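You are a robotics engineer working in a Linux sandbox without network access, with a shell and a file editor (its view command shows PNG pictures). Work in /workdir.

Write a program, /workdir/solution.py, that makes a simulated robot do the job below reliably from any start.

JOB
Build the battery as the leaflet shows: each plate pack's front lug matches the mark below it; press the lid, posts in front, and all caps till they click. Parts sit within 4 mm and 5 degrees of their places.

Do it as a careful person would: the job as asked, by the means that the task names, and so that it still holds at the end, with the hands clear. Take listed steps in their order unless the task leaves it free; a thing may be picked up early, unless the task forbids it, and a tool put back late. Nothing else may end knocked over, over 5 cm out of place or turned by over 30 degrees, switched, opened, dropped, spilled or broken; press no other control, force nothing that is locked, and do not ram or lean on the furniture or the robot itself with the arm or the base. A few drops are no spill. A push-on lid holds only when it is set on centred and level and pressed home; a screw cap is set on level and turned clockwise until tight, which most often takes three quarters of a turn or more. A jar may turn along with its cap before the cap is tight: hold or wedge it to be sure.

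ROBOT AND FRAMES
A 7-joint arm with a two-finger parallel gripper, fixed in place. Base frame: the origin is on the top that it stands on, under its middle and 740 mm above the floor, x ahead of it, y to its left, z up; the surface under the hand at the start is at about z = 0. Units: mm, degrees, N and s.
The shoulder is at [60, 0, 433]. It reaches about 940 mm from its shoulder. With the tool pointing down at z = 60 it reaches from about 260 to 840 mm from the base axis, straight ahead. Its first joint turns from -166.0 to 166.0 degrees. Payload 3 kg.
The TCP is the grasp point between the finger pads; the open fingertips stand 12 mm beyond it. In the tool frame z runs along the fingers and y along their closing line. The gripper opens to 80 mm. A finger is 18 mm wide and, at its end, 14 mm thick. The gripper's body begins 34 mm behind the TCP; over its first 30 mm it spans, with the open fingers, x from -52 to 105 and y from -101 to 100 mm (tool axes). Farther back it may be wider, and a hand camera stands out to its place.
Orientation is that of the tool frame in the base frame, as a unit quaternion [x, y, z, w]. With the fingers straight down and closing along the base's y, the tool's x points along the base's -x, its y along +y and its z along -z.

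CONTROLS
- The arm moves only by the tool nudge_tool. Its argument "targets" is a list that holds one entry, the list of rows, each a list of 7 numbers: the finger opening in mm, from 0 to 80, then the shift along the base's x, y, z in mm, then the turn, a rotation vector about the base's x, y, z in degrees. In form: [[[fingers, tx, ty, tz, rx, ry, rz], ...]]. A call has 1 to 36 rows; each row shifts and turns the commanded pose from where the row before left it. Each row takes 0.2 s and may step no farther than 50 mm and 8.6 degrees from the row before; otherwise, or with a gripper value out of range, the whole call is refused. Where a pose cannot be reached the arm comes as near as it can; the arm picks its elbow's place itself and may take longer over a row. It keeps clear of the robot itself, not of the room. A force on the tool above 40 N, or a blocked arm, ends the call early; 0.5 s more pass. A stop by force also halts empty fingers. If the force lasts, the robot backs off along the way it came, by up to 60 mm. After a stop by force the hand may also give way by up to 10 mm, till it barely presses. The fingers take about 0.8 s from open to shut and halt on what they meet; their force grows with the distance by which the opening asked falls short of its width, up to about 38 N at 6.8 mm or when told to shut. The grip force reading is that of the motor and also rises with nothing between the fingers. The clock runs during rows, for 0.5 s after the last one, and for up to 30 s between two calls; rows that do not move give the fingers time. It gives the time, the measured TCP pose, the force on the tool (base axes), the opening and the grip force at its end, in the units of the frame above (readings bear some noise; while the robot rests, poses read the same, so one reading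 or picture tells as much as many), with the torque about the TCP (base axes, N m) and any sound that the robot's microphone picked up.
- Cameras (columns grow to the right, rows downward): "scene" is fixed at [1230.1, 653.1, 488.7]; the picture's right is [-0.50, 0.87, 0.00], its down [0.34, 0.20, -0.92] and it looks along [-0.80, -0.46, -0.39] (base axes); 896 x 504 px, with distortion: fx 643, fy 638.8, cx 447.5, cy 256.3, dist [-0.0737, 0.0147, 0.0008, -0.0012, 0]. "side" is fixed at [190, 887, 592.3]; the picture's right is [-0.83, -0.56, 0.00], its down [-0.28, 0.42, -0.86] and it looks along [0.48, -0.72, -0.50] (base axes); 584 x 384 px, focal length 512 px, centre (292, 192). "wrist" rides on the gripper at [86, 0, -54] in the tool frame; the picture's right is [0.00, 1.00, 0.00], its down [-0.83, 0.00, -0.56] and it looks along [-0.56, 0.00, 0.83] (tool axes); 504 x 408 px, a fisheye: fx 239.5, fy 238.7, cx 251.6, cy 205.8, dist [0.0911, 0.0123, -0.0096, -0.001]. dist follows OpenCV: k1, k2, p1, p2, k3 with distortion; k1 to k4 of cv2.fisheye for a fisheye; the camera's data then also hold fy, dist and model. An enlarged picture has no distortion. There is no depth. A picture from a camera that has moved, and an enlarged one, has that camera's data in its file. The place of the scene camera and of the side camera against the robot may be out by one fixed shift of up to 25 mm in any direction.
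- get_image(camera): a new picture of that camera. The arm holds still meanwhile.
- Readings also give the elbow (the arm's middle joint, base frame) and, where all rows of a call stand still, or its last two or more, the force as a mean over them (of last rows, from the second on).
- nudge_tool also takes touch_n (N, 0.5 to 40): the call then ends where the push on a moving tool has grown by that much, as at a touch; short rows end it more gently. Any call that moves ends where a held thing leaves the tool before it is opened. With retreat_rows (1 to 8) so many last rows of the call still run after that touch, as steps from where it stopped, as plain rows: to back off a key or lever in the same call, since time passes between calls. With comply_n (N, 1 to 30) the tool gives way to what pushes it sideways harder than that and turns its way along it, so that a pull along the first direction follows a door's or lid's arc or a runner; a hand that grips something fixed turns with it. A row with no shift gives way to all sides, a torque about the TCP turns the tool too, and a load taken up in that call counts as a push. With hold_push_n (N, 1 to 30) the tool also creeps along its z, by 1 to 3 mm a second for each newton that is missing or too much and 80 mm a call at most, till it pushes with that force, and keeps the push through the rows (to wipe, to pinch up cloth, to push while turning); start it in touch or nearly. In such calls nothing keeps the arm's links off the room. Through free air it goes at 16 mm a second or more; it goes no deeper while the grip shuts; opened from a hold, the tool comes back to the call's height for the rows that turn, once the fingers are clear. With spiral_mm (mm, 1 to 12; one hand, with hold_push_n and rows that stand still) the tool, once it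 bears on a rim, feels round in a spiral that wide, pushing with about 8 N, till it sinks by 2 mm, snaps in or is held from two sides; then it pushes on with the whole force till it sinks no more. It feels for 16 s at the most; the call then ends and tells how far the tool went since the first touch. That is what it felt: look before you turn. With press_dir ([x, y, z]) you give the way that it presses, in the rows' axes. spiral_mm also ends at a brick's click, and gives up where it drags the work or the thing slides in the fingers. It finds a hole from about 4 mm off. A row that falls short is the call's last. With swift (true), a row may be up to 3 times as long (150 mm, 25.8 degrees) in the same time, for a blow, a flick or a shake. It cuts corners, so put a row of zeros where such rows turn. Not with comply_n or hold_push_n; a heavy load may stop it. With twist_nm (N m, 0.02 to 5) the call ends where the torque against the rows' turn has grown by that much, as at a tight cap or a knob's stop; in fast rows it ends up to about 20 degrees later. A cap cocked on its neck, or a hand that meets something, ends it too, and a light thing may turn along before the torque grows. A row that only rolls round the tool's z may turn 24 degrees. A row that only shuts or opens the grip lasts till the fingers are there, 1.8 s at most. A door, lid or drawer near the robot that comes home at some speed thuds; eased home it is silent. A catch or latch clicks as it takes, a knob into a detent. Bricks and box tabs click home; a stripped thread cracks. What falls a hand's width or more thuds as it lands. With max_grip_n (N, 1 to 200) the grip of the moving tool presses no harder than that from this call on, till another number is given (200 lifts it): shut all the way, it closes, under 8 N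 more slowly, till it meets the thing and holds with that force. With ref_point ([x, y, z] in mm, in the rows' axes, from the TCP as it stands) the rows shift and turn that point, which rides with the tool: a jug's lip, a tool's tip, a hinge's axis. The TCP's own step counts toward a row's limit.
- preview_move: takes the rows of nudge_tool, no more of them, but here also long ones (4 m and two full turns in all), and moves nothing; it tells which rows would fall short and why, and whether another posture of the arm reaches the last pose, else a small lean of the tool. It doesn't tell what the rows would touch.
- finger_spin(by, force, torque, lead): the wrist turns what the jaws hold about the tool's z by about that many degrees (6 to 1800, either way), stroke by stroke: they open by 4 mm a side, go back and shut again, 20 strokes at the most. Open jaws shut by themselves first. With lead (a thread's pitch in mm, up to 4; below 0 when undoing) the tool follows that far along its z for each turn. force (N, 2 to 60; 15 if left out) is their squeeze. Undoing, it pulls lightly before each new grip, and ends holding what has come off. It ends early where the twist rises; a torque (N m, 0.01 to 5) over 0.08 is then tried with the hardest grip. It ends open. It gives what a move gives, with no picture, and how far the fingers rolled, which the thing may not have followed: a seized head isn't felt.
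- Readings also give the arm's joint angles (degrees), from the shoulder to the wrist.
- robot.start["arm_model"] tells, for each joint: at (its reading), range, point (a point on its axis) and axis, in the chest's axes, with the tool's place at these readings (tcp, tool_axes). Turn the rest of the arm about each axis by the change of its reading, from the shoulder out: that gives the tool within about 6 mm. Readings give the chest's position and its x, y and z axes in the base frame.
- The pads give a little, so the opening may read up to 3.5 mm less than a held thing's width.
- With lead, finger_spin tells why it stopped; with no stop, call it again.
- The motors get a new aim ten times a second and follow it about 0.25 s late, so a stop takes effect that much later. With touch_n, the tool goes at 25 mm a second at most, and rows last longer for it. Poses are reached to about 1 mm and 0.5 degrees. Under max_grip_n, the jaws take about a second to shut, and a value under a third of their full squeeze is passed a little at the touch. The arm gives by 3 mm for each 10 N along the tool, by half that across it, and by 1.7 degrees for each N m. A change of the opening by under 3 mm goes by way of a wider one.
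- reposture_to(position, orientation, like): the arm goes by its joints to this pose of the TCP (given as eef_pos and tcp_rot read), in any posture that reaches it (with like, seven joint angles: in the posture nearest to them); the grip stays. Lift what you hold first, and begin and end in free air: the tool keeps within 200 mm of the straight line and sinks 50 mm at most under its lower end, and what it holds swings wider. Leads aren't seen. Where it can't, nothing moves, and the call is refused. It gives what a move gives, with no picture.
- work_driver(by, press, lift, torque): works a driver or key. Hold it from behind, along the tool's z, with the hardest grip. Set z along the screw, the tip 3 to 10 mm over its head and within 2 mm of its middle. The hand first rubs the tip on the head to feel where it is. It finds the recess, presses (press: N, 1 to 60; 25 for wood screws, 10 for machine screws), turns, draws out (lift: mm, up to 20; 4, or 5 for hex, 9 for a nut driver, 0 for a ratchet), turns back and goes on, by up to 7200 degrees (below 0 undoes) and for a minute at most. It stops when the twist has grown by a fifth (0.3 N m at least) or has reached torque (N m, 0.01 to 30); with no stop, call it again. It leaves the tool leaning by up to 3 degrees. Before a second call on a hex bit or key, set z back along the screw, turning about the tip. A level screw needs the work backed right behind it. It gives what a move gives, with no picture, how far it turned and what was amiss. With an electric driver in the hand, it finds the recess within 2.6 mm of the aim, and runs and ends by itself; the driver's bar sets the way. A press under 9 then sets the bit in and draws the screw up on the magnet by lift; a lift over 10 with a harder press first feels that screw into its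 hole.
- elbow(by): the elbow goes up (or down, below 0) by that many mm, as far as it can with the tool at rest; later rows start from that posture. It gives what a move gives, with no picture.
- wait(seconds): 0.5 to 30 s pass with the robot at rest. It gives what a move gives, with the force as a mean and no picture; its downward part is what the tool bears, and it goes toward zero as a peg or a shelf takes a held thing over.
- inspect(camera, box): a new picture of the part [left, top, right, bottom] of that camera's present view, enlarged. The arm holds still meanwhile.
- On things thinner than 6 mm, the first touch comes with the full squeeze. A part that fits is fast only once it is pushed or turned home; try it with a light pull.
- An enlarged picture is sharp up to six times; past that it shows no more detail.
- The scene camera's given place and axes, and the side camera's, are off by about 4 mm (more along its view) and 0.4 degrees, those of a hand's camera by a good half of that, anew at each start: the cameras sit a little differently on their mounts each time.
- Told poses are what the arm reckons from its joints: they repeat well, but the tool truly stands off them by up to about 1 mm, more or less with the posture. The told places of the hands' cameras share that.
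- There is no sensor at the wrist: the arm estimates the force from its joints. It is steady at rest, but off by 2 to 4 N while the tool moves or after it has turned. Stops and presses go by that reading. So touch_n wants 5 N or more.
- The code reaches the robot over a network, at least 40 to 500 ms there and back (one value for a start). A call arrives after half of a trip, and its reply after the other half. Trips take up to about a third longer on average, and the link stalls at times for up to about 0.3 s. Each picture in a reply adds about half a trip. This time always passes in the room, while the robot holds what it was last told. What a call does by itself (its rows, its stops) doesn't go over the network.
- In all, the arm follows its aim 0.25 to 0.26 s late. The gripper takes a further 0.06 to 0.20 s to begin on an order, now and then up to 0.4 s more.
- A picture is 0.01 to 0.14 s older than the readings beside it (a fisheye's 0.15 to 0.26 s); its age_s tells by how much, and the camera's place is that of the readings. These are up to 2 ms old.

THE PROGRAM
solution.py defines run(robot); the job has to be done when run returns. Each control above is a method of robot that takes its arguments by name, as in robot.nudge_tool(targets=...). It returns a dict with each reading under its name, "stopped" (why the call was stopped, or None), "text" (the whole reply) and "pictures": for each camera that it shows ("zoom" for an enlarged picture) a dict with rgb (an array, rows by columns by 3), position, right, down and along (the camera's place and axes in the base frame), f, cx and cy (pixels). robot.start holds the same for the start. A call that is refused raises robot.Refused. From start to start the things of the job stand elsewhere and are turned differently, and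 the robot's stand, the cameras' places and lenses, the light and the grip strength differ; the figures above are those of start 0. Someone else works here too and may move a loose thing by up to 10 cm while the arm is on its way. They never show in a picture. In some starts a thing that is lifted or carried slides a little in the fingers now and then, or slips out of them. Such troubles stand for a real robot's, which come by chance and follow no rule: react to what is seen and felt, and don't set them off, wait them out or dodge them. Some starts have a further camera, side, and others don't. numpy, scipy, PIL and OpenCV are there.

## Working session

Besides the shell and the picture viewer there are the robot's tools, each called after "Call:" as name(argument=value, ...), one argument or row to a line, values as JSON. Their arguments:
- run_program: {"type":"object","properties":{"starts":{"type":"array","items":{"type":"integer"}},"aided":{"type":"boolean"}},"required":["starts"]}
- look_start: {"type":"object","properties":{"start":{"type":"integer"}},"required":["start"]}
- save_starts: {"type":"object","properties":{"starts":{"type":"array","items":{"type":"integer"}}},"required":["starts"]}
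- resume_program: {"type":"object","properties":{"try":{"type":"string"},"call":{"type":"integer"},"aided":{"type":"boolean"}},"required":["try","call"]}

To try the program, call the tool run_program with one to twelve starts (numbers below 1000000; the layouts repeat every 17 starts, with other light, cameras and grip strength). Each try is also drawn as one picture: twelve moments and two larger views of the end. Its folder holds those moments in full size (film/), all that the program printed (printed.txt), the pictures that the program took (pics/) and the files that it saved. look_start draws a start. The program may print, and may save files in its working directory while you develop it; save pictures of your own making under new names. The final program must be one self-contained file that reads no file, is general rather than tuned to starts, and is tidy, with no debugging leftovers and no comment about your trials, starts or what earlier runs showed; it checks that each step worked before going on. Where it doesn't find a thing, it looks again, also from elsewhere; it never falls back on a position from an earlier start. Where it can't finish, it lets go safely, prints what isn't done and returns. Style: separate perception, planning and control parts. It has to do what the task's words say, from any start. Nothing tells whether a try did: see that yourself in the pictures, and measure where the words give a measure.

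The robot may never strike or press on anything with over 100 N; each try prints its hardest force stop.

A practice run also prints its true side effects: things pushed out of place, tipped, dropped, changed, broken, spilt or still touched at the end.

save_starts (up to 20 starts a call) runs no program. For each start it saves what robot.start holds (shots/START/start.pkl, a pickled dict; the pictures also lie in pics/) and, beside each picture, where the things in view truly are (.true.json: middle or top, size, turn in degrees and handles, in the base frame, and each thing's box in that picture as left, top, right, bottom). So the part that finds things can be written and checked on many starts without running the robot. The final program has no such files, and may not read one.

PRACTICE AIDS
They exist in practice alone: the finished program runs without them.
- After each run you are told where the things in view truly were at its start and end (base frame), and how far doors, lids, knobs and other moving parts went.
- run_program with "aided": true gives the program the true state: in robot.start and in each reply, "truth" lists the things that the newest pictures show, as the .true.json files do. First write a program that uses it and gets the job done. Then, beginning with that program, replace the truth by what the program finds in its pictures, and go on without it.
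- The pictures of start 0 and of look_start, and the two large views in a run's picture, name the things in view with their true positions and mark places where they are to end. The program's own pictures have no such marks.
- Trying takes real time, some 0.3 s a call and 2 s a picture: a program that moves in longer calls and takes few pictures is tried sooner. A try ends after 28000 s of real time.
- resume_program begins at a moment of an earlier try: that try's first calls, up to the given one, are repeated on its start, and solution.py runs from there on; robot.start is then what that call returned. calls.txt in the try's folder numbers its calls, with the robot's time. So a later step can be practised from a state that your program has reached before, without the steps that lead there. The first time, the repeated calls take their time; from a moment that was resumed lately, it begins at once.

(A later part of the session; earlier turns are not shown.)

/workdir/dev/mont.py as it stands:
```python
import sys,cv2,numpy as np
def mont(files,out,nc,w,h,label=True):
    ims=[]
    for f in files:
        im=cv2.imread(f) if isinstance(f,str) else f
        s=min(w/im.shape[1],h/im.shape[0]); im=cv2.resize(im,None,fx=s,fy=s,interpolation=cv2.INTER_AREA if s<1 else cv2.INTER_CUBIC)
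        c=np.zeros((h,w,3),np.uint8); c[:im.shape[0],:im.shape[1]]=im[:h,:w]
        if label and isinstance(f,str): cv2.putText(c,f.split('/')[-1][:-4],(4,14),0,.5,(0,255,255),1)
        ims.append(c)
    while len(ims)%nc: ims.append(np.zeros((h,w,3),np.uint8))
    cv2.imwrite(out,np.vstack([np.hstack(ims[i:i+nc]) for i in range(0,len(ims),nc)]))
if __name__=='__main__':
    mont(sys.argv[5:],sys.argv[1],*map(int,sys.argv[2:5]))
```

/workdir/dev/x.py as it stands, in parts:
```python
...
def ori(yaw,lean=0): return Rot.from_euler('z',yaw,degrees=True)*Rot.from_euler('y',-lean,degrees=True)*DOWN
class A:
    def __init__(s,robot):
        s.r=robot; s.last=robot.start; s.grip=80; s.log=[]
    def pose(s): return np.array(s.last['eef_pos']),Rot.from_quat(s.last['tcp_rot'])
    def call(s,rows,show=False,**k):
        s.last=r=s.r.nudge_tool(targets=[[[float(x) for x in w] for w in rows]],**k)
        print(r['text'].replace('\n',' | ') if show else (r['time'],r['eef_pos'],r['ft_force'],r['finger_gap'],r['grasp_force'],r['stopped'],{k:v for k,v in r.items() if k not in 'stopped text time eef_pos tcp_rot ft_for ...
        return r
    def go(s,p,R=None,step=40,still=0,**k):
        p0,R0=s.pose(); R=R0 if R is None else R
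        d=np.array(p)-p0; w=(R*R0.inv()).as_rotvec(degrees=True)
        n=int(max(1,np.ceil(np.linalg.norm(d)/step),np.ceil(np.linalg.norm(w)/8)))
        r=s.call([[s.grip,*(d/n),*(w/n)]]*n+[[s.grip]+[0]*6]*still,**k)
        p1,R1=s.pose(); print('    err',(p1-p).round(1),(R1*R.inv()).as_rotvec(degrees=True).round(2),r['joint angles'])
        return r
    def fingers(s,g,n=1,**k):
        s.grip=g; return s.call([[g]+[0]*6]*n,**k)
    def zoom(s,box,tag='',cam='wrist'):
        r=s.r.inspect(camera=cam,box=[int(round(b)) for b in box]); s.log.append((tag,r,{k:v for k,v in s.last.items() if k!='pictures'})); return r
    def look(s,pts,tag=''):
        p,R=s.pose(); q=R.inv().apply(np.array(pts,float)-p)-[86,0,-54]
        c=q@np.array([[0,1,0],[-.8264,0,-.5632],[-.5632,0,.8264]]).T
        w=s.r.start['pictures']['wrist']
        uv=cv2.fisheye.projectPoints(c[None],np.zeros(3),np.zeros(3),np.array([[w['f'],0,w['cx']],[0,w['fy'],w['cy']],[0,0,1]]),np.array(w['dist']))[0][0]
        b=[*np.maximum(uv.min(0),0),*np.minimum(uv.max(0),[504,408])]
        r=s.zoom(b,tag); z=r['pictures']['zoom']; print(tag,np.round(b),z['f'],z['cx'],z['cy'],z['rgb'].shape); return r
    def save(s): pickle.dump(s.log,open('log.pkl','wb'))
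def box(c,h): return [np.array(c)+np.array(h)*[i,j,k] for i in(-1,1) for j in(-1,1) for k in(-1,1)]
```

```bash
cd /workdir; R=$(ls -d runs/*|tail -1); cut -c1-700 $R/printed.txt; ls $R/pics | grep png | tr '\n' ' '; F=($(ls $R/pics/*zoom.png)); python3 dev/mont.py dev/m1.png 4 504 504 ${F[@]:0:8};  python3 dev/mont.py dev/m2.png 4 480 480 ${F[@]:8:12}
```

```text
time: 1.8 | eef_pos: [560.4, 204.7, 259.4] | tcp_rot: [0.0, 1.0, 0.0, 0.0] | ft_force: [-1.1, 0.1, -1.2] | moment: [-0.11, 0.17, 0.06] | finger_gap: 80.0 | grasp_force: 0.0 | joint angles: [26.5, 13.5, -4.2, 129.1, 1.7, 37.5, 21.1] | elbow: [200.1, 62.9, 720.7] | joints allow a turn about the tool's z of: [100.0, -240.0] | chest position: [-0.1, -0.1, 433.0] | chest axes: [[1.0, -0.0001, 0.0], [0.0001, 1.0, 0.0], [0.0, 0.0, 1.0]]
    err [ 0.4 -0.3 -0.6] [0. 0. 0.] [26.5, 13.5, -4.2, 129.1, 1.7, 37.5, 21.1]
dict_keys(['stopped', 'text', 'time', 'eef_pos', 'tcp_rot', 'ft_force', 'moment', 'finger_gap', 'grasp_force', 'joint angles', 'elbow', "joints allow a turn about the tool's z of", 'chest position', 'chest axes', 'truth', 'pictures']) dict_keys([])
time: 2.6 | eef_pos: [560.0, 205.1, 259.5] | tcp_rot: [0.0, 1.0, 0.0, 0.001] | ft_force: [-0.4, 0.1, -0.7] | mean force: [-0.53, -0.09, -0.67] | moment: [-0.08, 0.18, 0.02] | finger_gap: 80.0 | grasp_force: 0.1 | joint angles: [26.6, 13.4, -4.2, 129.2, 1.6, 37.4, 21.2] | elbow: [200.1, 62.9, 720.7] | joints allow a turn about the tool's z of: [100.0, -240.0] | chest position: [-0.1, -0.1, 433.0] | chest axes: [[1.0, 0.0, 0.0], [0.0, 1.0, 0.0], [0.0, 0.0, 1.0]]
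(3.5, [560.0, 205.0, 259.4], [-0.6, -0.1, -0.8], 80.0, 0.1, None, {'mean force': [-0.52, -0.01, -0.8], "joints allow a turn about the tool's z of": [100.0, -240.0]})
(4.4, [560.0, 205.0, 259.4], [-0.7, 0.2, -0.7], 80.0, 0.1, None, {"joints allow a turn about the tool's z of": [100.0, -240.0]})
(5.2, [560.0, 205.1, 259.4], [-0.7, -0.1, -0.9], 80.0, 0.1, None, {"joints allow a turn about the tool's z of": [100.0, -240.0]})
(6.1, [560.0, 205.0, 259.4], [-0.8, -0.2, -0.7], 80.0, 0.0, None, {"joints allow a turn about the tool's z of": [100.0, -240.0]})
dict_keys(['stopped', 'text', '4.43 times; it has an f, cx and cy of its own', 'truth', 'pictures']) 4.43 times; it has an f, cx and cy of its own
(7.8, [560.7, 205.3, 259.6], [-0.2, 0.8, 0.0], 40.0, 0.0, None, {'mean force': [-0.4, 0.55, -0.3], "joints allow a turn about the tool's z of": [100.0, -240.0]})
(9.3, [560.7, 205.3, 259.6], [-0.5, 0.4, 0.4], 0.0, 29.4, None, {'mean force': [-0.38, 0.6, 0.34], "joints allow a turn about the tool's z of": [100.0, -240.0]})
(11.0, [560.7, 205.3, 259.6], [-0.5, 0.3, 0.3], 80.0, 0.1, None, {'mean force': [-0.34, 0.39, 0.46], "joints allow a turn about the tool's z of": [100.0, -240.0]})
(12.4, [629.9, 204.9, 200.0], [0.0, -1.0, -1.3], 80.0, 0.1, None, {"joints allow a turn about the tool's z of": [130.0, -260.0]})
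    err [-0.1 -0.1  0. ] [0. 0. 0.] [23.7, 29.1, -3.9, 115.0, 3.2, 36.0, 17.6]
case [164.   0. 340. 196.] 475.8 250.7 523.3 (504, 504, 3)
(15.9, [560.4, 274.8, 200.7], [-0.9, -1.0, -3.0], 80.0, 0.1, None, {"joints allow a turn about the tool's z of": [220.0, -180.0]})
    err [ 0.4 -0.2  0.7] [-0.   -0.16 -0.16] [13.9, 25.3, 14.5, 122.7, -11.6, 33.0, -53.0]
case [118.  14. 386. 160.] 343.9 250.9 466.2 (504, 504, 3)
(19.4, [489.7, 205.0, 199.0], [-4.1, -0.7, -3.5], 80.0, 0.1, None, {"joints allow a turn about the tool's z of": [320.0, -100.0]})
    err [-0.3  0.  -1. ] [-0.11 -0.11  0.  ] [-8.2, 16.0, 31.1, 141.5, -19.3, 25.9, -140.6]
case [163.   0. 340. 196.] 475.8 252.0 523.3 (504, 504, 3)
(23.7, [559.0, 205.5, 200.4], [-2.5, -0.1, -0.9], 80.0, 0.1, None, {"joints allow a turn about the tool's z of": [190.0, -220.0]})
    err [-1.   0.5  0.4] [ 0.31  0.15 -0.1 ] [14.1, 20.9, 7.8, 129.4, -4.9, 29.9, -24.3]
(28.0, [572.4, 135.7, 201.2], [1.6, 0.3, 0.9], 80.0, 0.0, None, {"joints allow a turn about the tool's z of": [60.0, -340.0]})
    err [ 0.2 -0.4  1.2] [ 0.    0.   -0.02] [31.7, 20.3, -16.0, 131.2, 11.2, 29.7, 86.9]
case [129.   0. 393. 174.] 337.9 230.1 474.2 (504, 504, 3)
(30.4, [675.6, 320.9, 159.0], [-0.1, -0.9, 1.0], 80.0, 0.0, None, {"joints allow a turn about the tool's z of": [30.0, -340.0]})
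    err [ 0.2 -0.  -1. ] [0.06 0.25 0.14] [37.2, 47.0, -11.3, 90.7, 12.2, 43.8, 100.4]
lid [170.   0. 363. 212.] 435.5 213.2 491.8 (504, 504, 3)
(33.5, [725.4, 380.0, 160.2], [-3.4, -0.2, -0.1], 80.0, 0.0, None, {"joints allow a turn about the tool's z of": [100.0, -260.0]})
    err [0.4 0.  0.2] [-0.11 -0.11  0.  ] [27.7, 60.3, 3.2, 64.4, -3.6, 55.4, 31.3]
lid [121.  24. 383. 171.] 361.0 250.9 453.9 (504, 504, 3)
(37.0, [664.8, 439.5, 160.3], [-1.1, 0.1, -3.4], 80.0, 0.0, None, {"joints allow a turn about the tool's z of": [180.0, -180.0]})
    err [-0.2 -0.5  0.3] [ 0.08 -0.08  0.16] [22.8, 57.7, 18.8, 72.3, -19.9, 53.0, -44.7]
lid [162.   0. 342. 203.] 462.1 250.7 509.1 (504, 504, 3)
(39.1, [492.7, 389.3, 150.2], [-1.3, -0.7, -2.2], 80.0, 0.1, None, {"joints allow a turn about the tool's z of": [200.0, -200.0]})
    err [-0.3  0.3  0.2] [-0.08  0.08  0.  ] [20.9, 34.6, 20.1, 118.4, -22.4, 30.7, -32.9]
red [224. 103. 278. 156.] 1880.2 257.0 875.4 (504, 504, 3)
(42.6, [523.1, 359.8, 149.8], [-1.1, 0.4, -0.6], 80.0, 0.2, None, {"joints allow a turn about the tool's z of": [120.0, -280.0]})
    err [ 0.1  0.8 -0.2] [ 0.11  0.   -0.11] [35.1, 33.0, 2.6, 118.2, -2.8, 28.8, 39.8]
red [223. 103. 277. 156.] 1880.2 265.0 875.4 (504, 504, 3)
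(45.7, [498.0, 329.7, 149.9], [-0.5, 2.0, 0.2], 80.0, 0.1, None, {"joints allow a turn about the tool's z of": [40.0, -360.0]})
    err [-0.2  0.2 -0.1] [ 0.24  0.1  -0.02] [50.8, 29.5, -12.6, 126.1, 15.0, 25.7, 106.2]
red [224. 100. 282. 161.] 1812.4 240.4 847.1 (504, 504, 3)
(48.0, [299.6, 209.6, 149.6], [0.0, -1.2, 0.7], 80.0, 0.1, None, {"joints allow a turn about the tool's z of": [50.0, -360.0]})
    err [-0.6 -0.9 -0.4] [-0.16 -0.01  0.14] [65.2, 8.7, -16.1, 167.5, 27.9, 4.9, 101.3]
vents [177.  75. 338. 190.] 674.2 232.2 480.3 (504, 504, 3)
(51.0, [324.4, 239.9, 149.5], [-0.4, -1.6, -1.1], 80.0, 0.1, None, {"joints allow a turn about the tool's z of": [130.0, -300.0]})
    err [-0.6 -0.1 -0.5] [-0.11 -0.23  0.23] [47.6, 11.0, -4.0, 162.1, 4.9, 6.9, 38.6]
vents [199.  61. 307. 202.] 763.8 246.8 516.0 (504, 504, 3)
(54.7, [295.8, 269.8, 149.9], [-2.8, -0.5, -3.2], 80.0, 0.0, None, {"joints allow a turn about the tool's z of": [210.0, -220.0]})
    err [ 0.8 -0.2 -0.1] [-0.32 -0.16 -0.4 ] [32.3, 11.5, 11.8, 161.3, -19.6, 8.0, -26.4]
vents [173.  90. 332. 183.] 695.6 248.7 469.3 (504, 504, 3)
(56.8, [385.4, 114.5, 160.2], [-2.4, -1.9, -2.7], 80.0, 0.1, None, {"joints allow a turn about the tool's z of": [240.0, -190.0]})
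    err [ 0.4 -0.5  0.2] [0.08 0.41 0.  ] [1.6, 7.6, 14.6, 164.3, -11.5, 8.8, -62.6]
pack [218. 122. 285. 266.] 811.2 252.2 294.9 (504, 504, 3)
(60.2, [394.4, 105.6, 160.2], [-1.0, 0.6, -1.7], 80.0, 0.0, None, {"joints allow a turn about the tool's z of": [150.0, -280.0]})
    err [-0.6  0.6  0.2] [-0.23 -0.23  0.11] [20.0, 7.8, -2.2, 163.8, 0.5, 8.3, 17.3]
pack [170. 166. 332. 235.] 719.0 253.8 268.6 (504, 504, 3)
(63.5, [387.3, 95.3, 159.5], [0.9, 0.7, 0.5], 80.0, 0.0, None, {"joints allow a turn about the tool's z of": [70.0, -350.0]})
    err [ 0.6  0.1 -0.5] [-0.16 -0.01  0.23] [35.7, 7.6, -15.6, 165.1, 14.1, 7.9, 86.1]
pack [216. 118. 299. 268.] 773.1 231.7 297.0 (504, 504, 3)
would fall short: row 1 (row 1: the arm is stretched; short by 28.0 mm and 0.0 degrees; no clear posture reaches the last pose from here; it does with the tool turned by [5.0, -30.0, 0.0] degrees about the base axes)
{'stopped': None, 'text': 'every row is in reach', 'every row is in reach': '', 'truth': [{'name': 'plate pack', 'centre': [835.0, 105.0, 57.0], 'size': [20.0, 78.0, 101.0], 'yaw': 180.0, 'tilt': 0, 'foot_top_z': [6.0, 107.0]}, {'name': 'plate pack', 'centre': [785.0, 105.0, 57.0], 'size': [20.0, 78.0, 101.0], 'yaw': 180.0, 'tilt': 0, 'foot_top_z': [6.0, 107.0]}, {'name': 'plate pack', 'centre': [735.0, 105.0, 57.0], 'size': [20.0, 78.0, 101.0], 'yaw': 180.0, 'tilt': 0, 'foot_top_z': [6.0, 107.0]}, {'name': 'plate pack', 'centre': [385.0, 105.0, 57.0], 'size': [20.0, 78.0, 101.0], 'yaw': 0.0, 'tilt': 0, 'foot_top_z': [6.0, 107.0]}, {'name': 'plate pack', 'centre': [335.0, 105.0, 57.0], 'size
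{'stopped': None, 'text': 'would fall short: row 1 (row 1: joint 7 at its end (1 is at the shoulder); short by 0.0 mm and 22.0 degrees; another posture of the arm reaches the last pose)', 'would fall short': 'row 1 (row 1: joint 7 at its end (1 is at the shoulder); short by 0.0 mm and 22.0 degrees; another posture of the arm reaches the last pose)', 'truth': [{'name': 'plate pack', 'centre': [835.0, 105.0, 57.0], 'size': [20.0, 78.0, 101.0], 'yaw': 180.0, 'tilt': 0, 'foot_top_z': [6.0, 107.0]}, {'name': 'plate pack', 'centre': [785.0, 105.0, 57.0], 'size': [20.0, 78.0, 101.0], 'yaw': 180.0, 'tilt': 0, 'foot_top_z': [6.0, 107.0]}, {'name': 'plate pack', 'centre': [735.0, 105.0, 57.0], 'size':
000_scene.png 000_side.png 000_wrist.png 008_zoom.png 009_zoom.png 011_zoom.png 013_zoom.png 017_zoom.png 019_zoom.png 022_zoom.png 026_zoom.png 029_zoom.png 031_zoom.png 034_zoom.png 036_zoom.png 039_zoom.png 041_zoom.png 044_zoom.png 046_zoom.png 049_zoom.png 051_zoom.png 054_zoom.png 056_zoom.png 
```

View /workdir/dev/m1.png

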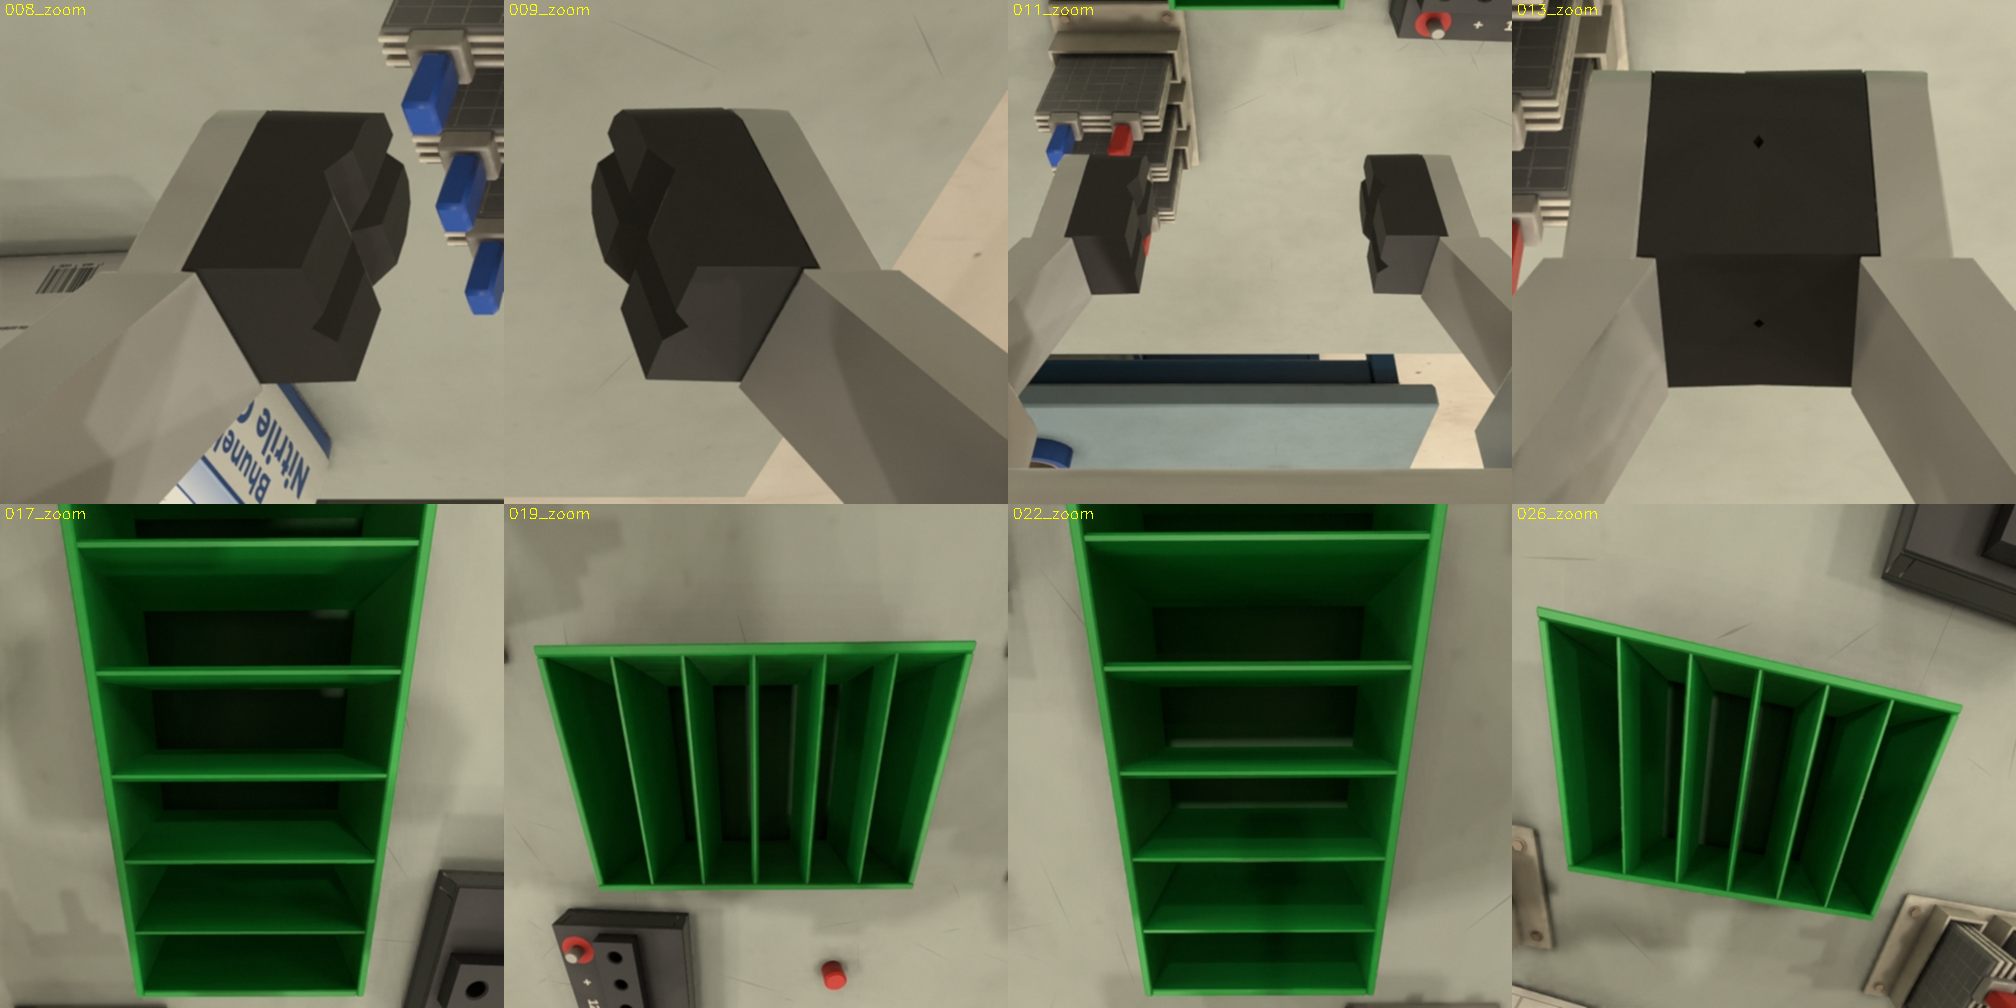

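View /workdir/dev/m2.png

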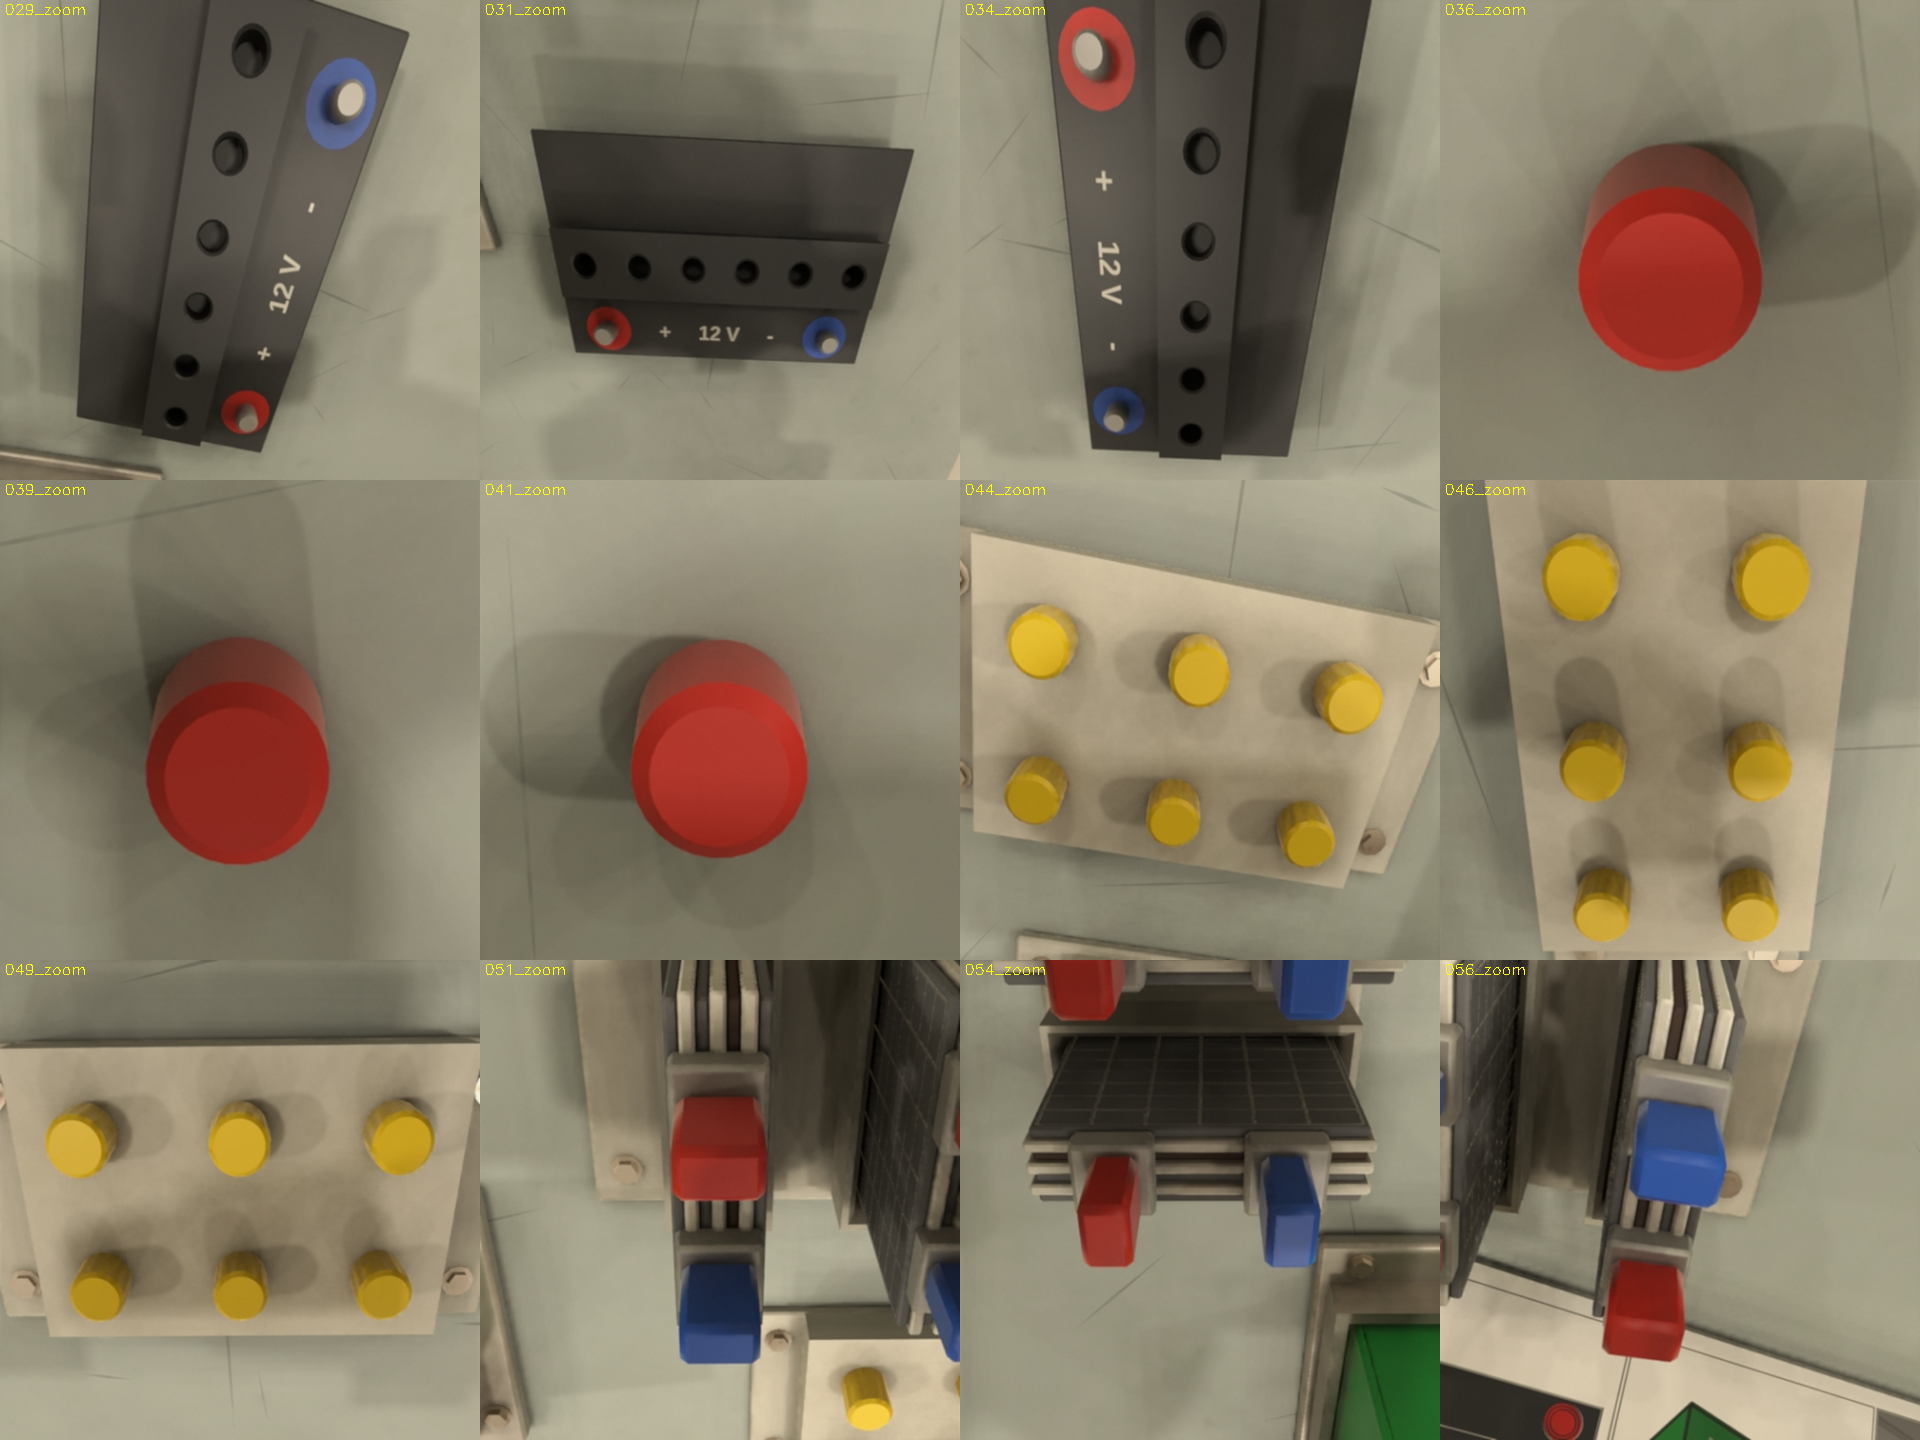

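```bash
cd /workdir; python3 - <<'E'
s=open('dev/x.py').read()
s=s.replace("s.grip=80; s.log=[]","s.grip=80; s.log=[]; s.cp,s.cR=s.pose()")
s=s.replace("""pictures truth'}))""","""pictures truth mean force' and not k.startswith('joints allow')}))
        if r['stopped'] or 'hold_push_n' in k: s.cp,s.cR=s.pose()
        else:
            for w in rows: s.cp=s.cp+w[1:4]; s.cR=Rot.from_rotvec(w[4:],degrees=True)*s.cR""")
s=s.replace("p0,R0=s.pose(); R=R0","p0,R0=s.cp,s.cR; R=R0").replace(",r['joint angles'])",")")
s+='''
def tr(r,name,near):
    L=[t for t in r['truth'] if t['name']==name]
    if L:
        t=min(L,key=lambda t:np.linalg.norm(np.array(t['centre'][:2])-near[:2])); print('   TRUE',name,t['centre'],t['yaw'],t['tilt'],t['foot_top_z'])
'''
open('dev/x.py','w').write(s)
E
cat > solution.py <<'E'
import sys; sys.path.insert(0,'/workdir/dev')
from x import *
def run(robot):
    a=A(robot)
    P=24.4
    for px,cell in ((735,0),(785,2),(835,4),(385,1),(335,3),(285,5)):
        print('PACK',px)
        cx=560+(2.5-cell)*P
        a.grip=62
        a.go([px,105,150],ori(0)); a.go([px,105,104],step=15); a.fingers(0)
        a.go([px,105,135],step=10); r=a.go([px,105,210]); 
        r=a.go([cx,205,210]); tr(r,'plate pack',[cx,205])
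        a.look(box([cx,205,160],[15,45,55]),'held')
        r=a.go([cx,205,180],step=5,touch_n=8)
        r=a.go([cx,205,100],step=5,touch_n=8); tr(r,'plate pack',[cx,205])
        a.fingers(56); r=a.go([cx,205,150]); tr(r,'plate pack',[cx,205])
    a.look(box([560,205,100],[80,50,10]),'filled')
    a.zoom([275,180,400,290],cam='side')
    a.grip=45
    a.go([665,380,150],ori(-93)); a.go([665,380,43],step=20); a.fingers(0)
    a.go([665,380,170],step=20); r=a.go([560,205,170],ori(0)); tr(r,'battery lid',[560,205])
    robot.get_image(camera='wrist');a.look(box([560,205,160],[80,50,10]),'heldlid')
    r=a.go([560,205,110],step=5,touch_n=8); tr(r,'battery lid',[560,205])
    a.zoom([275,180,400,290],cam='side')
    for i in range(8):
        r=a.go(a.cp-[0,0,1.5],still=2); tr(r,'battery lid',[560,205])
        if r['stopped'] or 'click' in r['text']: break
    print(r['text'])
    a.fingers(45); a.go([560,205,190]); a.zoom([275,180,400,290],cam='side')
    for (vx,vy),cell in (((335,220),0),((335,260),1)):
        cx=560+(2.5-cell)*P
        a.grip=28
        a.go([vx,vy,190]); a.go([vx,vy,60]); a.go([vx,vy,33],step=10); a.fingers(0); a.go([vx,vy,60],step=10); a.go([vx,vy,175])
        r=a.go([cx,205,175]); tr(r,'vent cap',[cx,205]); a.look(box([cx,205,160],[12,18,18]),'heldvent')
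        r=a.go([cx,205,155]); a.look(box([cx,205,138],[12,18,22]),'heldvent')
        r=a.go([cx,205,120],step=5,touch_n=6); tr(r,'vent cap',[cx,205])
        for i in range(8):
            r=a.go(a.cp-[0,0,1.5],still=2); tr(r,'vent cap',[cx,205])
            if r['stopped'] or 'click' in r['text']: break
        a.fingers(28); a.go([cx,205,190])
    a.grip=40
    a.go([493,359,190]); a.go([493,359,50]); a.go([493,359,19],step=10); a.fingers(0); a.go([493,359,190])
    a.go([621,237,190],ori(90)); r=a.go([621,237,160]);  a.look(box([621,237,138],[22,22,28]),'heldred')
    r=a.go([621,237,120],step=5,touch_n=6); tr(r,'plus post cap',[cx,205])
    for i in range(8):
        r=a.go(a.cp-[0,0,1.5],still=2); tr(r,'plus post cap',[cx,205])
        if r['stopped'] or 'click' in r['text']: break
    a.look(box([621,237,125],[22,22,22]),'heldred')
    a.fingers(32); a.go([621,237,200]); a.zoom([275,160,400,290],cam='side')
    a.save(); print(' '*3000)
E
```

```text
(no output)
```

Call:
run_program(
  starts=[0],
  aided=true,
)

```text
start 0: the program ran to its end; ended at 208 s after 151 calls; force stops 0; side effects: none; picture: runs/004_start0/film.png
truly, at the start (base frame, mm): plate pack middle [835.0, 105.0, 57.0], turned 180.0 degrees; plate pack middle [785.0, 105.0, 57.0], turned 180.0 degrees; plate pack middle [735.0, 105.0, 57.0], turned 180.0 degrees; plate pack middle [385.0, 105.0, 57.0], turned 0.0 degrees; plate pack middle [335.0, 105.0, 57.0], turned 0.0 degrees; plate pack middle [285.0, 105.0, 57.0], turned 0.0 degrees; battery lid middle [665.0, 380.0, 22.0], turned 87.0 degrees; vent cap middle [335.0, 260.0, 21.0], turned 180.0 degrees; vent cap middle [295.0, 260.0, 21.0], turned 180.0 degrees; vent cap middle [255.0, 260.0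, 21.0], turned 180.0 degrees; vent cap middle [335.0, 220.0, 21.0], turned 180.0 degrees; vent cap middle [295.0, 220.0, 21.0], turned 180.0 degrees; vent cap middle [255.0, 220.0, 21.0], turned 180.0 degrees; plus post cap middle [493.0, 359.0, 10.0], turned 172.0 degrees; battery case middle [560.0, 205.0, 52.0], turned 180.0 degrees; leaflet middle [471.0, -106.0, 133.0], turned 167.0 degrees
truly, at the end (base frame, mm): plate pack middle [460.0, 41.0, 10.0], turned 113.0 degrees; plate pack middle [565.0, 206.0, 105.0], turned -52.0 degrees; plate pack middle [623.0, 205.0, 63.0], turned 180.0 degrees; plate pack middle [694.0, 21.0, 13.0], turned -84.0 degrees; plate pack middle [479.0, 104.0, 23.0], turned 94.0 degrees; plate pack middle [438.0, 181.0, 51.0], turned 0.0 degrees; battery lid middle [561.0, 205.0, 112.0], turned -180.0 degrees; vent cap middle [597.0, 205.0, 136.0], turned 180.0 degrees; vent cap middle [295.0, 260.0, 21.0], turned 180.0 degrees; vent cap middle [255.0, 260.0, 21.0], turned 180.0 degrees; vent cap middle [622.0, 205.0, 136.0], turned 180.0 degrees; vent cap middle [295.0, 220.0, 21.0], turned 180.0 degrees; vent cap middle [255.0, 220.0, 21.0], turned 180.0 degrees; plus post cap middle [619.0, 238.0, 131.0], turned -99.0 degrees; battery case middle [560.0, 205.0, 52.0], turned 180.0 degrees; leaflet middle [470.0, -113.0, 133.0], turned 168.0 degrees
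```

```bash
cd /workdir; R=$(ls -d runs/*|tail -1); cut -c1-330 $R/printed.txt | grep -v '^ *$' | sed -n '1,27p;140,300p' | grep -v '  err'
```

```text
PACK 735
(2.8, [735.5, 105.1, 149.0], [-1.5, 0.1, -0.9], 62.0, 0.0, None, {})
(4.3, [734.6, 104.5, 103.8], [-2.0, 1.5, -0.6], 62.0, 0.1, None, {})
(6.0, [734.5, 104.7, 103.8], [-1.9, 1.1, -1.2], 46.0, 37.9, None, {})
(7.5, [734.7, 104.6, 134.2], [-0.6, 0.4, -3.7], 46.0, 37.9, None, {})
(8.7, [734.4, 105.3, 209.4], [-2.3, -2.1, -2.1], 46.0, 38.0, None, {})
(10.2, [620.0, 205.1, 209.8], [0.2, -0.8, -5.5], 46.0, 37.5, None, {})
   TRUE plate pack [621.0, 205.0, 162.0] 180.0 0 [112.0, 213.0]
held [130. 165. 372. 330.] 434.9 253.2 161.9 (504, 504, 3)
(12.3, [620.9, 205.1, 178.7], [-0.6, -0.4, -3.6], 46.0, 38.4, None, {})
(16.1, [621.0, 205.6, 109.7], [0.3, 0.4, -2.6], 46.0, 38.0, "stopped in row 16: the force on the tool changed by as much as was asked; the commanded pose now lies on the row's line, as far along as the tool got", {'stopped in row 16': "the force on the tool changed by as much as was asked; the commanded pose now lies on the row'
   TRUE plate pack [621.0, 206.0, 63.0] -180.0 1 [12.0, 113.0]
(17.2, [621.0, 205.7, 109.8], [0.1, -0.3, 0.3], 56.0, 0.0, None, {})
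(18.2, [620.5, 204.6, 149.6], [-1.3, 0.0, 2.8], 56.0, 0.1, None, {})
   TRUE plate pack [621.0, 206.0, 63.0] -180.0 0 [12.0, 113.0]
PACK 785
(20.7, [785.4, 106.0, 150.9], [1.2, 0.3, 1.7], 62.0, 0.0, None, {})
(22.3, [784.9, 104.9, 104.2], [-1.7, 0.4, 0.1], 62.0, 0.1, None, {})
(102.5, [664.8, 381.5, 151.2], [-0.1, 0.5, 2.3], 44.8, 0.2, None, {})
(104.4, [665.2, 380.7, 44.4], [-0.6, 0.2, 2.4], 44.8, 0.2, None, {})
(105.6, [665.0, 380.7, 44.3], [-0.3, -0.6, 3.1], 28.0, 38.1, None, {})
(107.7, [664.5, 380.3, 171.0], [1.2, 0.8, 1.0], 28.0, 37.7, None, {})
(110.8, [561.0, 205.5, 171.4], [-0.4, 0.8, -0.2], 28.0, 38.2, None, {})
   TRUE battery lid [561.0, 206.0, 149.0] -180.0 0 [127.0, 170.0]
heldlid [ 54.  87. 445. 363.] 224.3 255.8 222.0 (504, 504, 3)
(113.8, [560.5, 205.5, 135.8], [-0.3, -0.7, 1.1], 28.0, 37.5, "stopped in row 9: the force on the tool changed by as much as was asked; the commanded pose now lies on the row's line, as far along as the tool got", {'stopped in row 9': "the force on the tool changed by as much as was asked; the commanded pose now lies on the row'
   TRUE battery lid [561.0, 205.0, 113.0] -180.0 0 [91.0, 134.0]
(115.3, [560.5, 205.5, 135.8], [-0.4, -0.8, 2.6], 28.0, 38.6, None, {})
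   TRUE battery lid [561.0, 205.0, 113.0] -180.0 0 [91.0, 134.0]
(116.5, [560.5, 205.5, 135.7], [-2.7, -1.6, 7.9], 28.0, 38.1, None, {})
   TRUE battery lid [561.0, 205.0, 113.0] -180.0 0 [91.0, 134.0]
(117.8, [560.6, 205.5, 135.7], [-3.4, -2.2, 10.2], 28.0, 38.1, None, {})
   TRUE battery lid [561.0, 205.0, 113.0] -180.0 0 [91.0, 134.0]
(119.0, [560.6, 205.6, 135.6], [-5.3, -2.6, 15.0], 28.0, 38.1, None, {})
   TRUE battery lid [561.0, 205.0, 113.0] -180.0 0 [91.0, 134.0]
(120.3, [560.2, 205.4, 134.4], [-6.5, -3.4, 15.5], 28.0, 37.5, None, {'heard': 'snap'})
   TRUE battery lid [561.0, 205.0, 112.0] -180.0 0 [90.0, 133.0]
(121.5, [560.2, 205.4, 134.4], [-6.8, -4.5, 19.7], 28.0, 38.3, None, {})
   TRUE battery lid [561.0, 205.0, 112.0] -180.0 0 [90.0, 133.0]
(122.8, [560.2, 205.4, 134.4], [-8.1, -5.4, 22.4], 28.0, 38.0, None, {})
   TRUE battery lid [561.0, 206.0, 112.0] -180.0 0 [90.0, 133.0]
(124.1, [560.2, 205.4, 134.4], [-9.7, -6.7, 27.5], 28.0, 38.3, None, {})
   TRUE battery lid [561.0, 206.0, 112.0] -180.0 0 [90.0, 133.0]
time: 124.1
eef_pos: [560.2, 205.4, 134.4]
tcp_rot: [0.0, 1.0, -0.001, 0.002]
ft_force: [-9.7, -6.7, 27.5]
mean force: [-9.63, -6.69, 27.2]
moment: [0.31, 0.08, -0.03]
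finger_gap: 28.0
grasp_force: 38.3
joint angles: [27.5, 30.3, -4.5, 127.4, 5.6, 22.4, 18.4]
elbow: [267.1, 101.1, 664.0]
joints allow a turn about the tool's z of: [140.0, -270.0]
chest position: [-0.3, -0.2, 433.0]
chest axes: [[1.0, 0.0, 0.0005], [0.0, 1.0, 0.0002], [-0.0005, -0.0002, 1.0]]
(126.0, [559.8, 205.4, 134.5], [0.8, -1.9, -0.4], 44.8, 0.1, None, {})
(127.0, [559.7, 205.0, 189.8], [0.1, -0.6, -0.4], 44.8, 0.0, None, {})
(129.2, [335.2, 220.3, 190.0], [1.7, 0.3, -0.3], 28.0, 0.1, None, {})
(130.6, [335.4, 220.0, 59.3], [-0.5, -0.6, 0.4], 28.0, 0.0, None, {})
(131.9, [335.3, 220.0, 31.9], [0.6, -0.1, 0.7], 28.0, 0.0, None, {})
(133.1, [335.2, 219.9, 32.0], [0.1, -0.9, 0.6], 14.0, 38.0, None, {})
(134.4, [334.9, 219.8, 59.7], [1.0, -1.2, -1.0], 14.0, 38.2, None, {})
(135.6, [335.1, 219.7, 174.8], [0.0, 0.5, -0.2], 14.0, 38.1, None, {})
(137.9, [622.0, 204.9, 174.8], [0.6, 0.7, -0.5], 14.0, 37.9, None, {})
   TRUE vent cap [622.0, 205.0, 164.0] -180.0 0 [151.0, 177.0]
heldvent [202. 230. 302. 325.] 1121.4 249.9 -106.7 (504, 504, 3)
(139.0, [622.2, 204.9, 155.3], [1.0, 0.5, -0.6], 14.0, 37.7, None, {})
heldvent [202. 221. 302. 328.] 1029.5 249.7 -65.7 (504, 504, 3)
(140.6, [621.6, 205.2, 147.4], [-1.0, -0.4, -2.3], 14.0, 38.2, "stopped in row 3: the force on the tool changed by as much as was asked; the commanded pose now lies on the row's line, as far along as the tool got", {'heard': 'snap', 'stopped in row 3': "the force on the tool changed by as much as was asked; the commanded pose no
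   TRUE vent cap [621.0, 205.0, 136.0] 180.0 0 [123.0, 149.0]
(141.9, [621.7, 205.1, 147.4], [-2.3, 1.3, -0.6], 14.0, 38.0, None, {})
   TRUE vent cap [621.0, 205.0, 136.0] -180.0 0 [123.0, 149.0]
(143.2, [621.8, 205.2, 147.3], [-3.7, -0.5, 3.8], 14.0, 37.7, None, {})
   TRUE vent cap [622.0, 205.0, 136.0] 180.0 0 [123.0, 149.0]
(144.4, [622.0, 205.2, 147.3], [-4.4, -0.4, 5.9], 14.0, 38.2, None, {})
   TRUE vent cap [622.0, 205.0, 136.0] 180.0 0 [123.0, 149.0]
(145.7, [622.3, 205.3, 147.3], [-5.8, -0.6, 9.7], 14.0, 38.0, None, {})
   TRUE vent cap [622.0, 205.0, 136.0] 180.0 0 [123.0, 149.0]
(146.9, [622.2, 205.3, 147.3], [-5.7, -0.5, 11.8], 14.0, 37.8, None, {})
   TRUE vent cap [622.0, 205.0, 136.0] 180.0 0 [123.0, 149.0]
(148.2, [622.2, 205.3, 147.3], [-7.3, -0.5, 15.7], 14.0, 38.3, None, {})
   TRUE vent cap [622.0, 205.0, 136.0] 180.0 0 [123.0, 149.0]
(149.5, [622.4, 205.4, 147.3], [-7.9, -0.6, 17.4], 14.0, 38.1, None, {})
   TRUE vent cap [622.0, 206.0, 136.0] 180.0 0 [123.0, 149.0]
(150.8, [623.4, 205.4, 147.0], [-8.8, -3.2, 20.7], 14.0, 38.0, None, {})
   TRUE vent cap [623.0, 206.0, 136.0] -180.0 1 [123.0, 149.0]
(153.1, [622.3, 205.2, 147.3], [-2.7, -0.8, -1.5], 28.0, 0.0, None, {})
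(154.1, [621.2, 204.5, 191.0], [-0.9, -0.6, -0.9], 28.0, 0.0, None, {})
(156.4, [334.2, 260.0, 191.0], [-1.8, -2.5, -0.3], 28.0, 0.0, None, {})
(157.9, [334.9, 260.0, 60.8], [-1.1, -0.2, 0.4], 28.0, 0.1, None, {})
(159.1, [334.7, 259.8, 34.2], [-2.7, 0.2, 2.6], 28.0, 0.1, None, {})
(160.4, [334.6, 259.7, 34.4], [-2.6, 0.1, 3.5], 13.6, 39.0, None, {})
(161.8, [334.8, 259.7, 60.6], [0.2, -1.3, -0.7], 13.6, 38.1, None, {})
(163.1, [334.6, 260.1, 176.2], [-2.0, -1.0, -0.9], 13.6, 37.9, None, {})
(165.1, [597.3, 204.2, 175.9], [-1.1, -0.6, -0.4], 13.6, 37.9, None, {})
   TRUE vent cap [598.0, 204.0, 163.0] 180.0 1 [150.0, 176.0]
heldvent [205. 229. 303. 323.] 1148.2 239.1 -107.0 (504, 504, 3)
(166.2, [597.1, 204.7, 156.4], [0.0, 0.3, 0.0], 13.6, 37.9, None, {})
heldvent [203. 220. 302. 326.] 1043.4 247.4 -62.4 (504, 504, 3)
(167.7, [596.6, 204.8, 149.5], [0.6, 0.3, -1.5], 13.6, 38.6, "stopped in row 3: the force on the tool changed by as much as was asked; the commanded pose now lies on the row's line, as far along as the tool got", {'heard': 'snap', 'stopped in row 3': "the force on the tool changed by as much as was asked; the commanded pose now 
   TRUE vent cap [597.0, 205.0, 136.0] 180.0 0 [123.0, 149.0]
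(169.0, [596.6, 204.8, 149.5], [-0.9, -0.4, 3.5], 13.6, 37.6, None, {})
   TRUE vent cap [597.0, 205.0, 136.0] 180.0 0 [123.0, 149.0]
(170.2, [596.6, 204.9, 149.5], [-2.2, -0.6, 5.7], 13.6, 37.8, None, {})
   TRUE vent cap [597.0, 205.0, 136.0] 180.0 0 [123.0, 149.0]
(171.5, [596.8, 204.9, 149.5], [-4.0, -1.4, 10.4], 13.6, 38.2, None, {})
   TRUE vent cap [597.0, 205.0, 136.0] 180.0 0 [123.0, 149.0]
(172.8, [596.8, 204.9, 149.5], [-2.8, -0.6, 11.3], 13.6, 38.3, None, {})
   TRUE vent cap [597.0, 205.0, 136.0] 180.0 0 [123.0, 149.0]
(174.0, [596.9, 205.0, 149.4], [-4.5, -1.0, 15.9], 13.6, 38.3, None, {})
   TRUE vent cap [597.0, 205.0, 136.0] 180.0 0 [123.0, 149.0]
(175.3, [597.0, 205.0, 149.4], [-5.6, -1.3, 18.3], 13.6, 37.9, None, {})
   TRUE vent cap [597.0, 205.0, 136.0] 180.0 0 [123.0, 149.0]
(176.5, [597.1, 205.0, 149.4], [-7.9, -2.2, 22.9], 13.6, 38.0, None, {})
   TRUE vent cap [598.0, 205.0, 136.0] 180.0 0 [123.0, 149.0]
(177.8, [597.1, 205.1, 149.4], [-9.1, -2.9, 25.2], 13.6, 38.5, None, {})
   TRUE vent cap [598.0, 205.0, 136.0] -180.0 0 [123.0, 149.0]
(179.7, [596.5, 204.8, 149.4], [-0.8, 0.1, 2.2], 28.0, 0.1, None, {})
(180.8, [596.5, 205.2, 190.7], [-1.0, -0.3, 1.4], 28.0, 0.1, None, {})
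(182.4, [493.4, 359.2, 190.6], [-0.5, -0.5, 0.9], 39.6, 0.1, None, {})
(183.9, [492.8, 358.6, 50.1], [-0.9, -0.4, 2.1], 39.6, 0.1, None, {})
(185.4, [492.7, 358.6, 19.0], [0.2, 0.3, 1.6], 39.6, 0.1, None, {})
(186.6, [492.7, 358.6, 19.1], [0.1, 0.5, 1.6], 18.0, 37.9, None, {})
(188.3, [493.2, 358.9, 190.3], [-0.7, -0.7, 0.6], 18.0, 37.8, None, {})
(191.4, [621.6, 236.1, 190.3], [-1.5, -1.1, -0.7], 18.0, 37.8, None, {})
```

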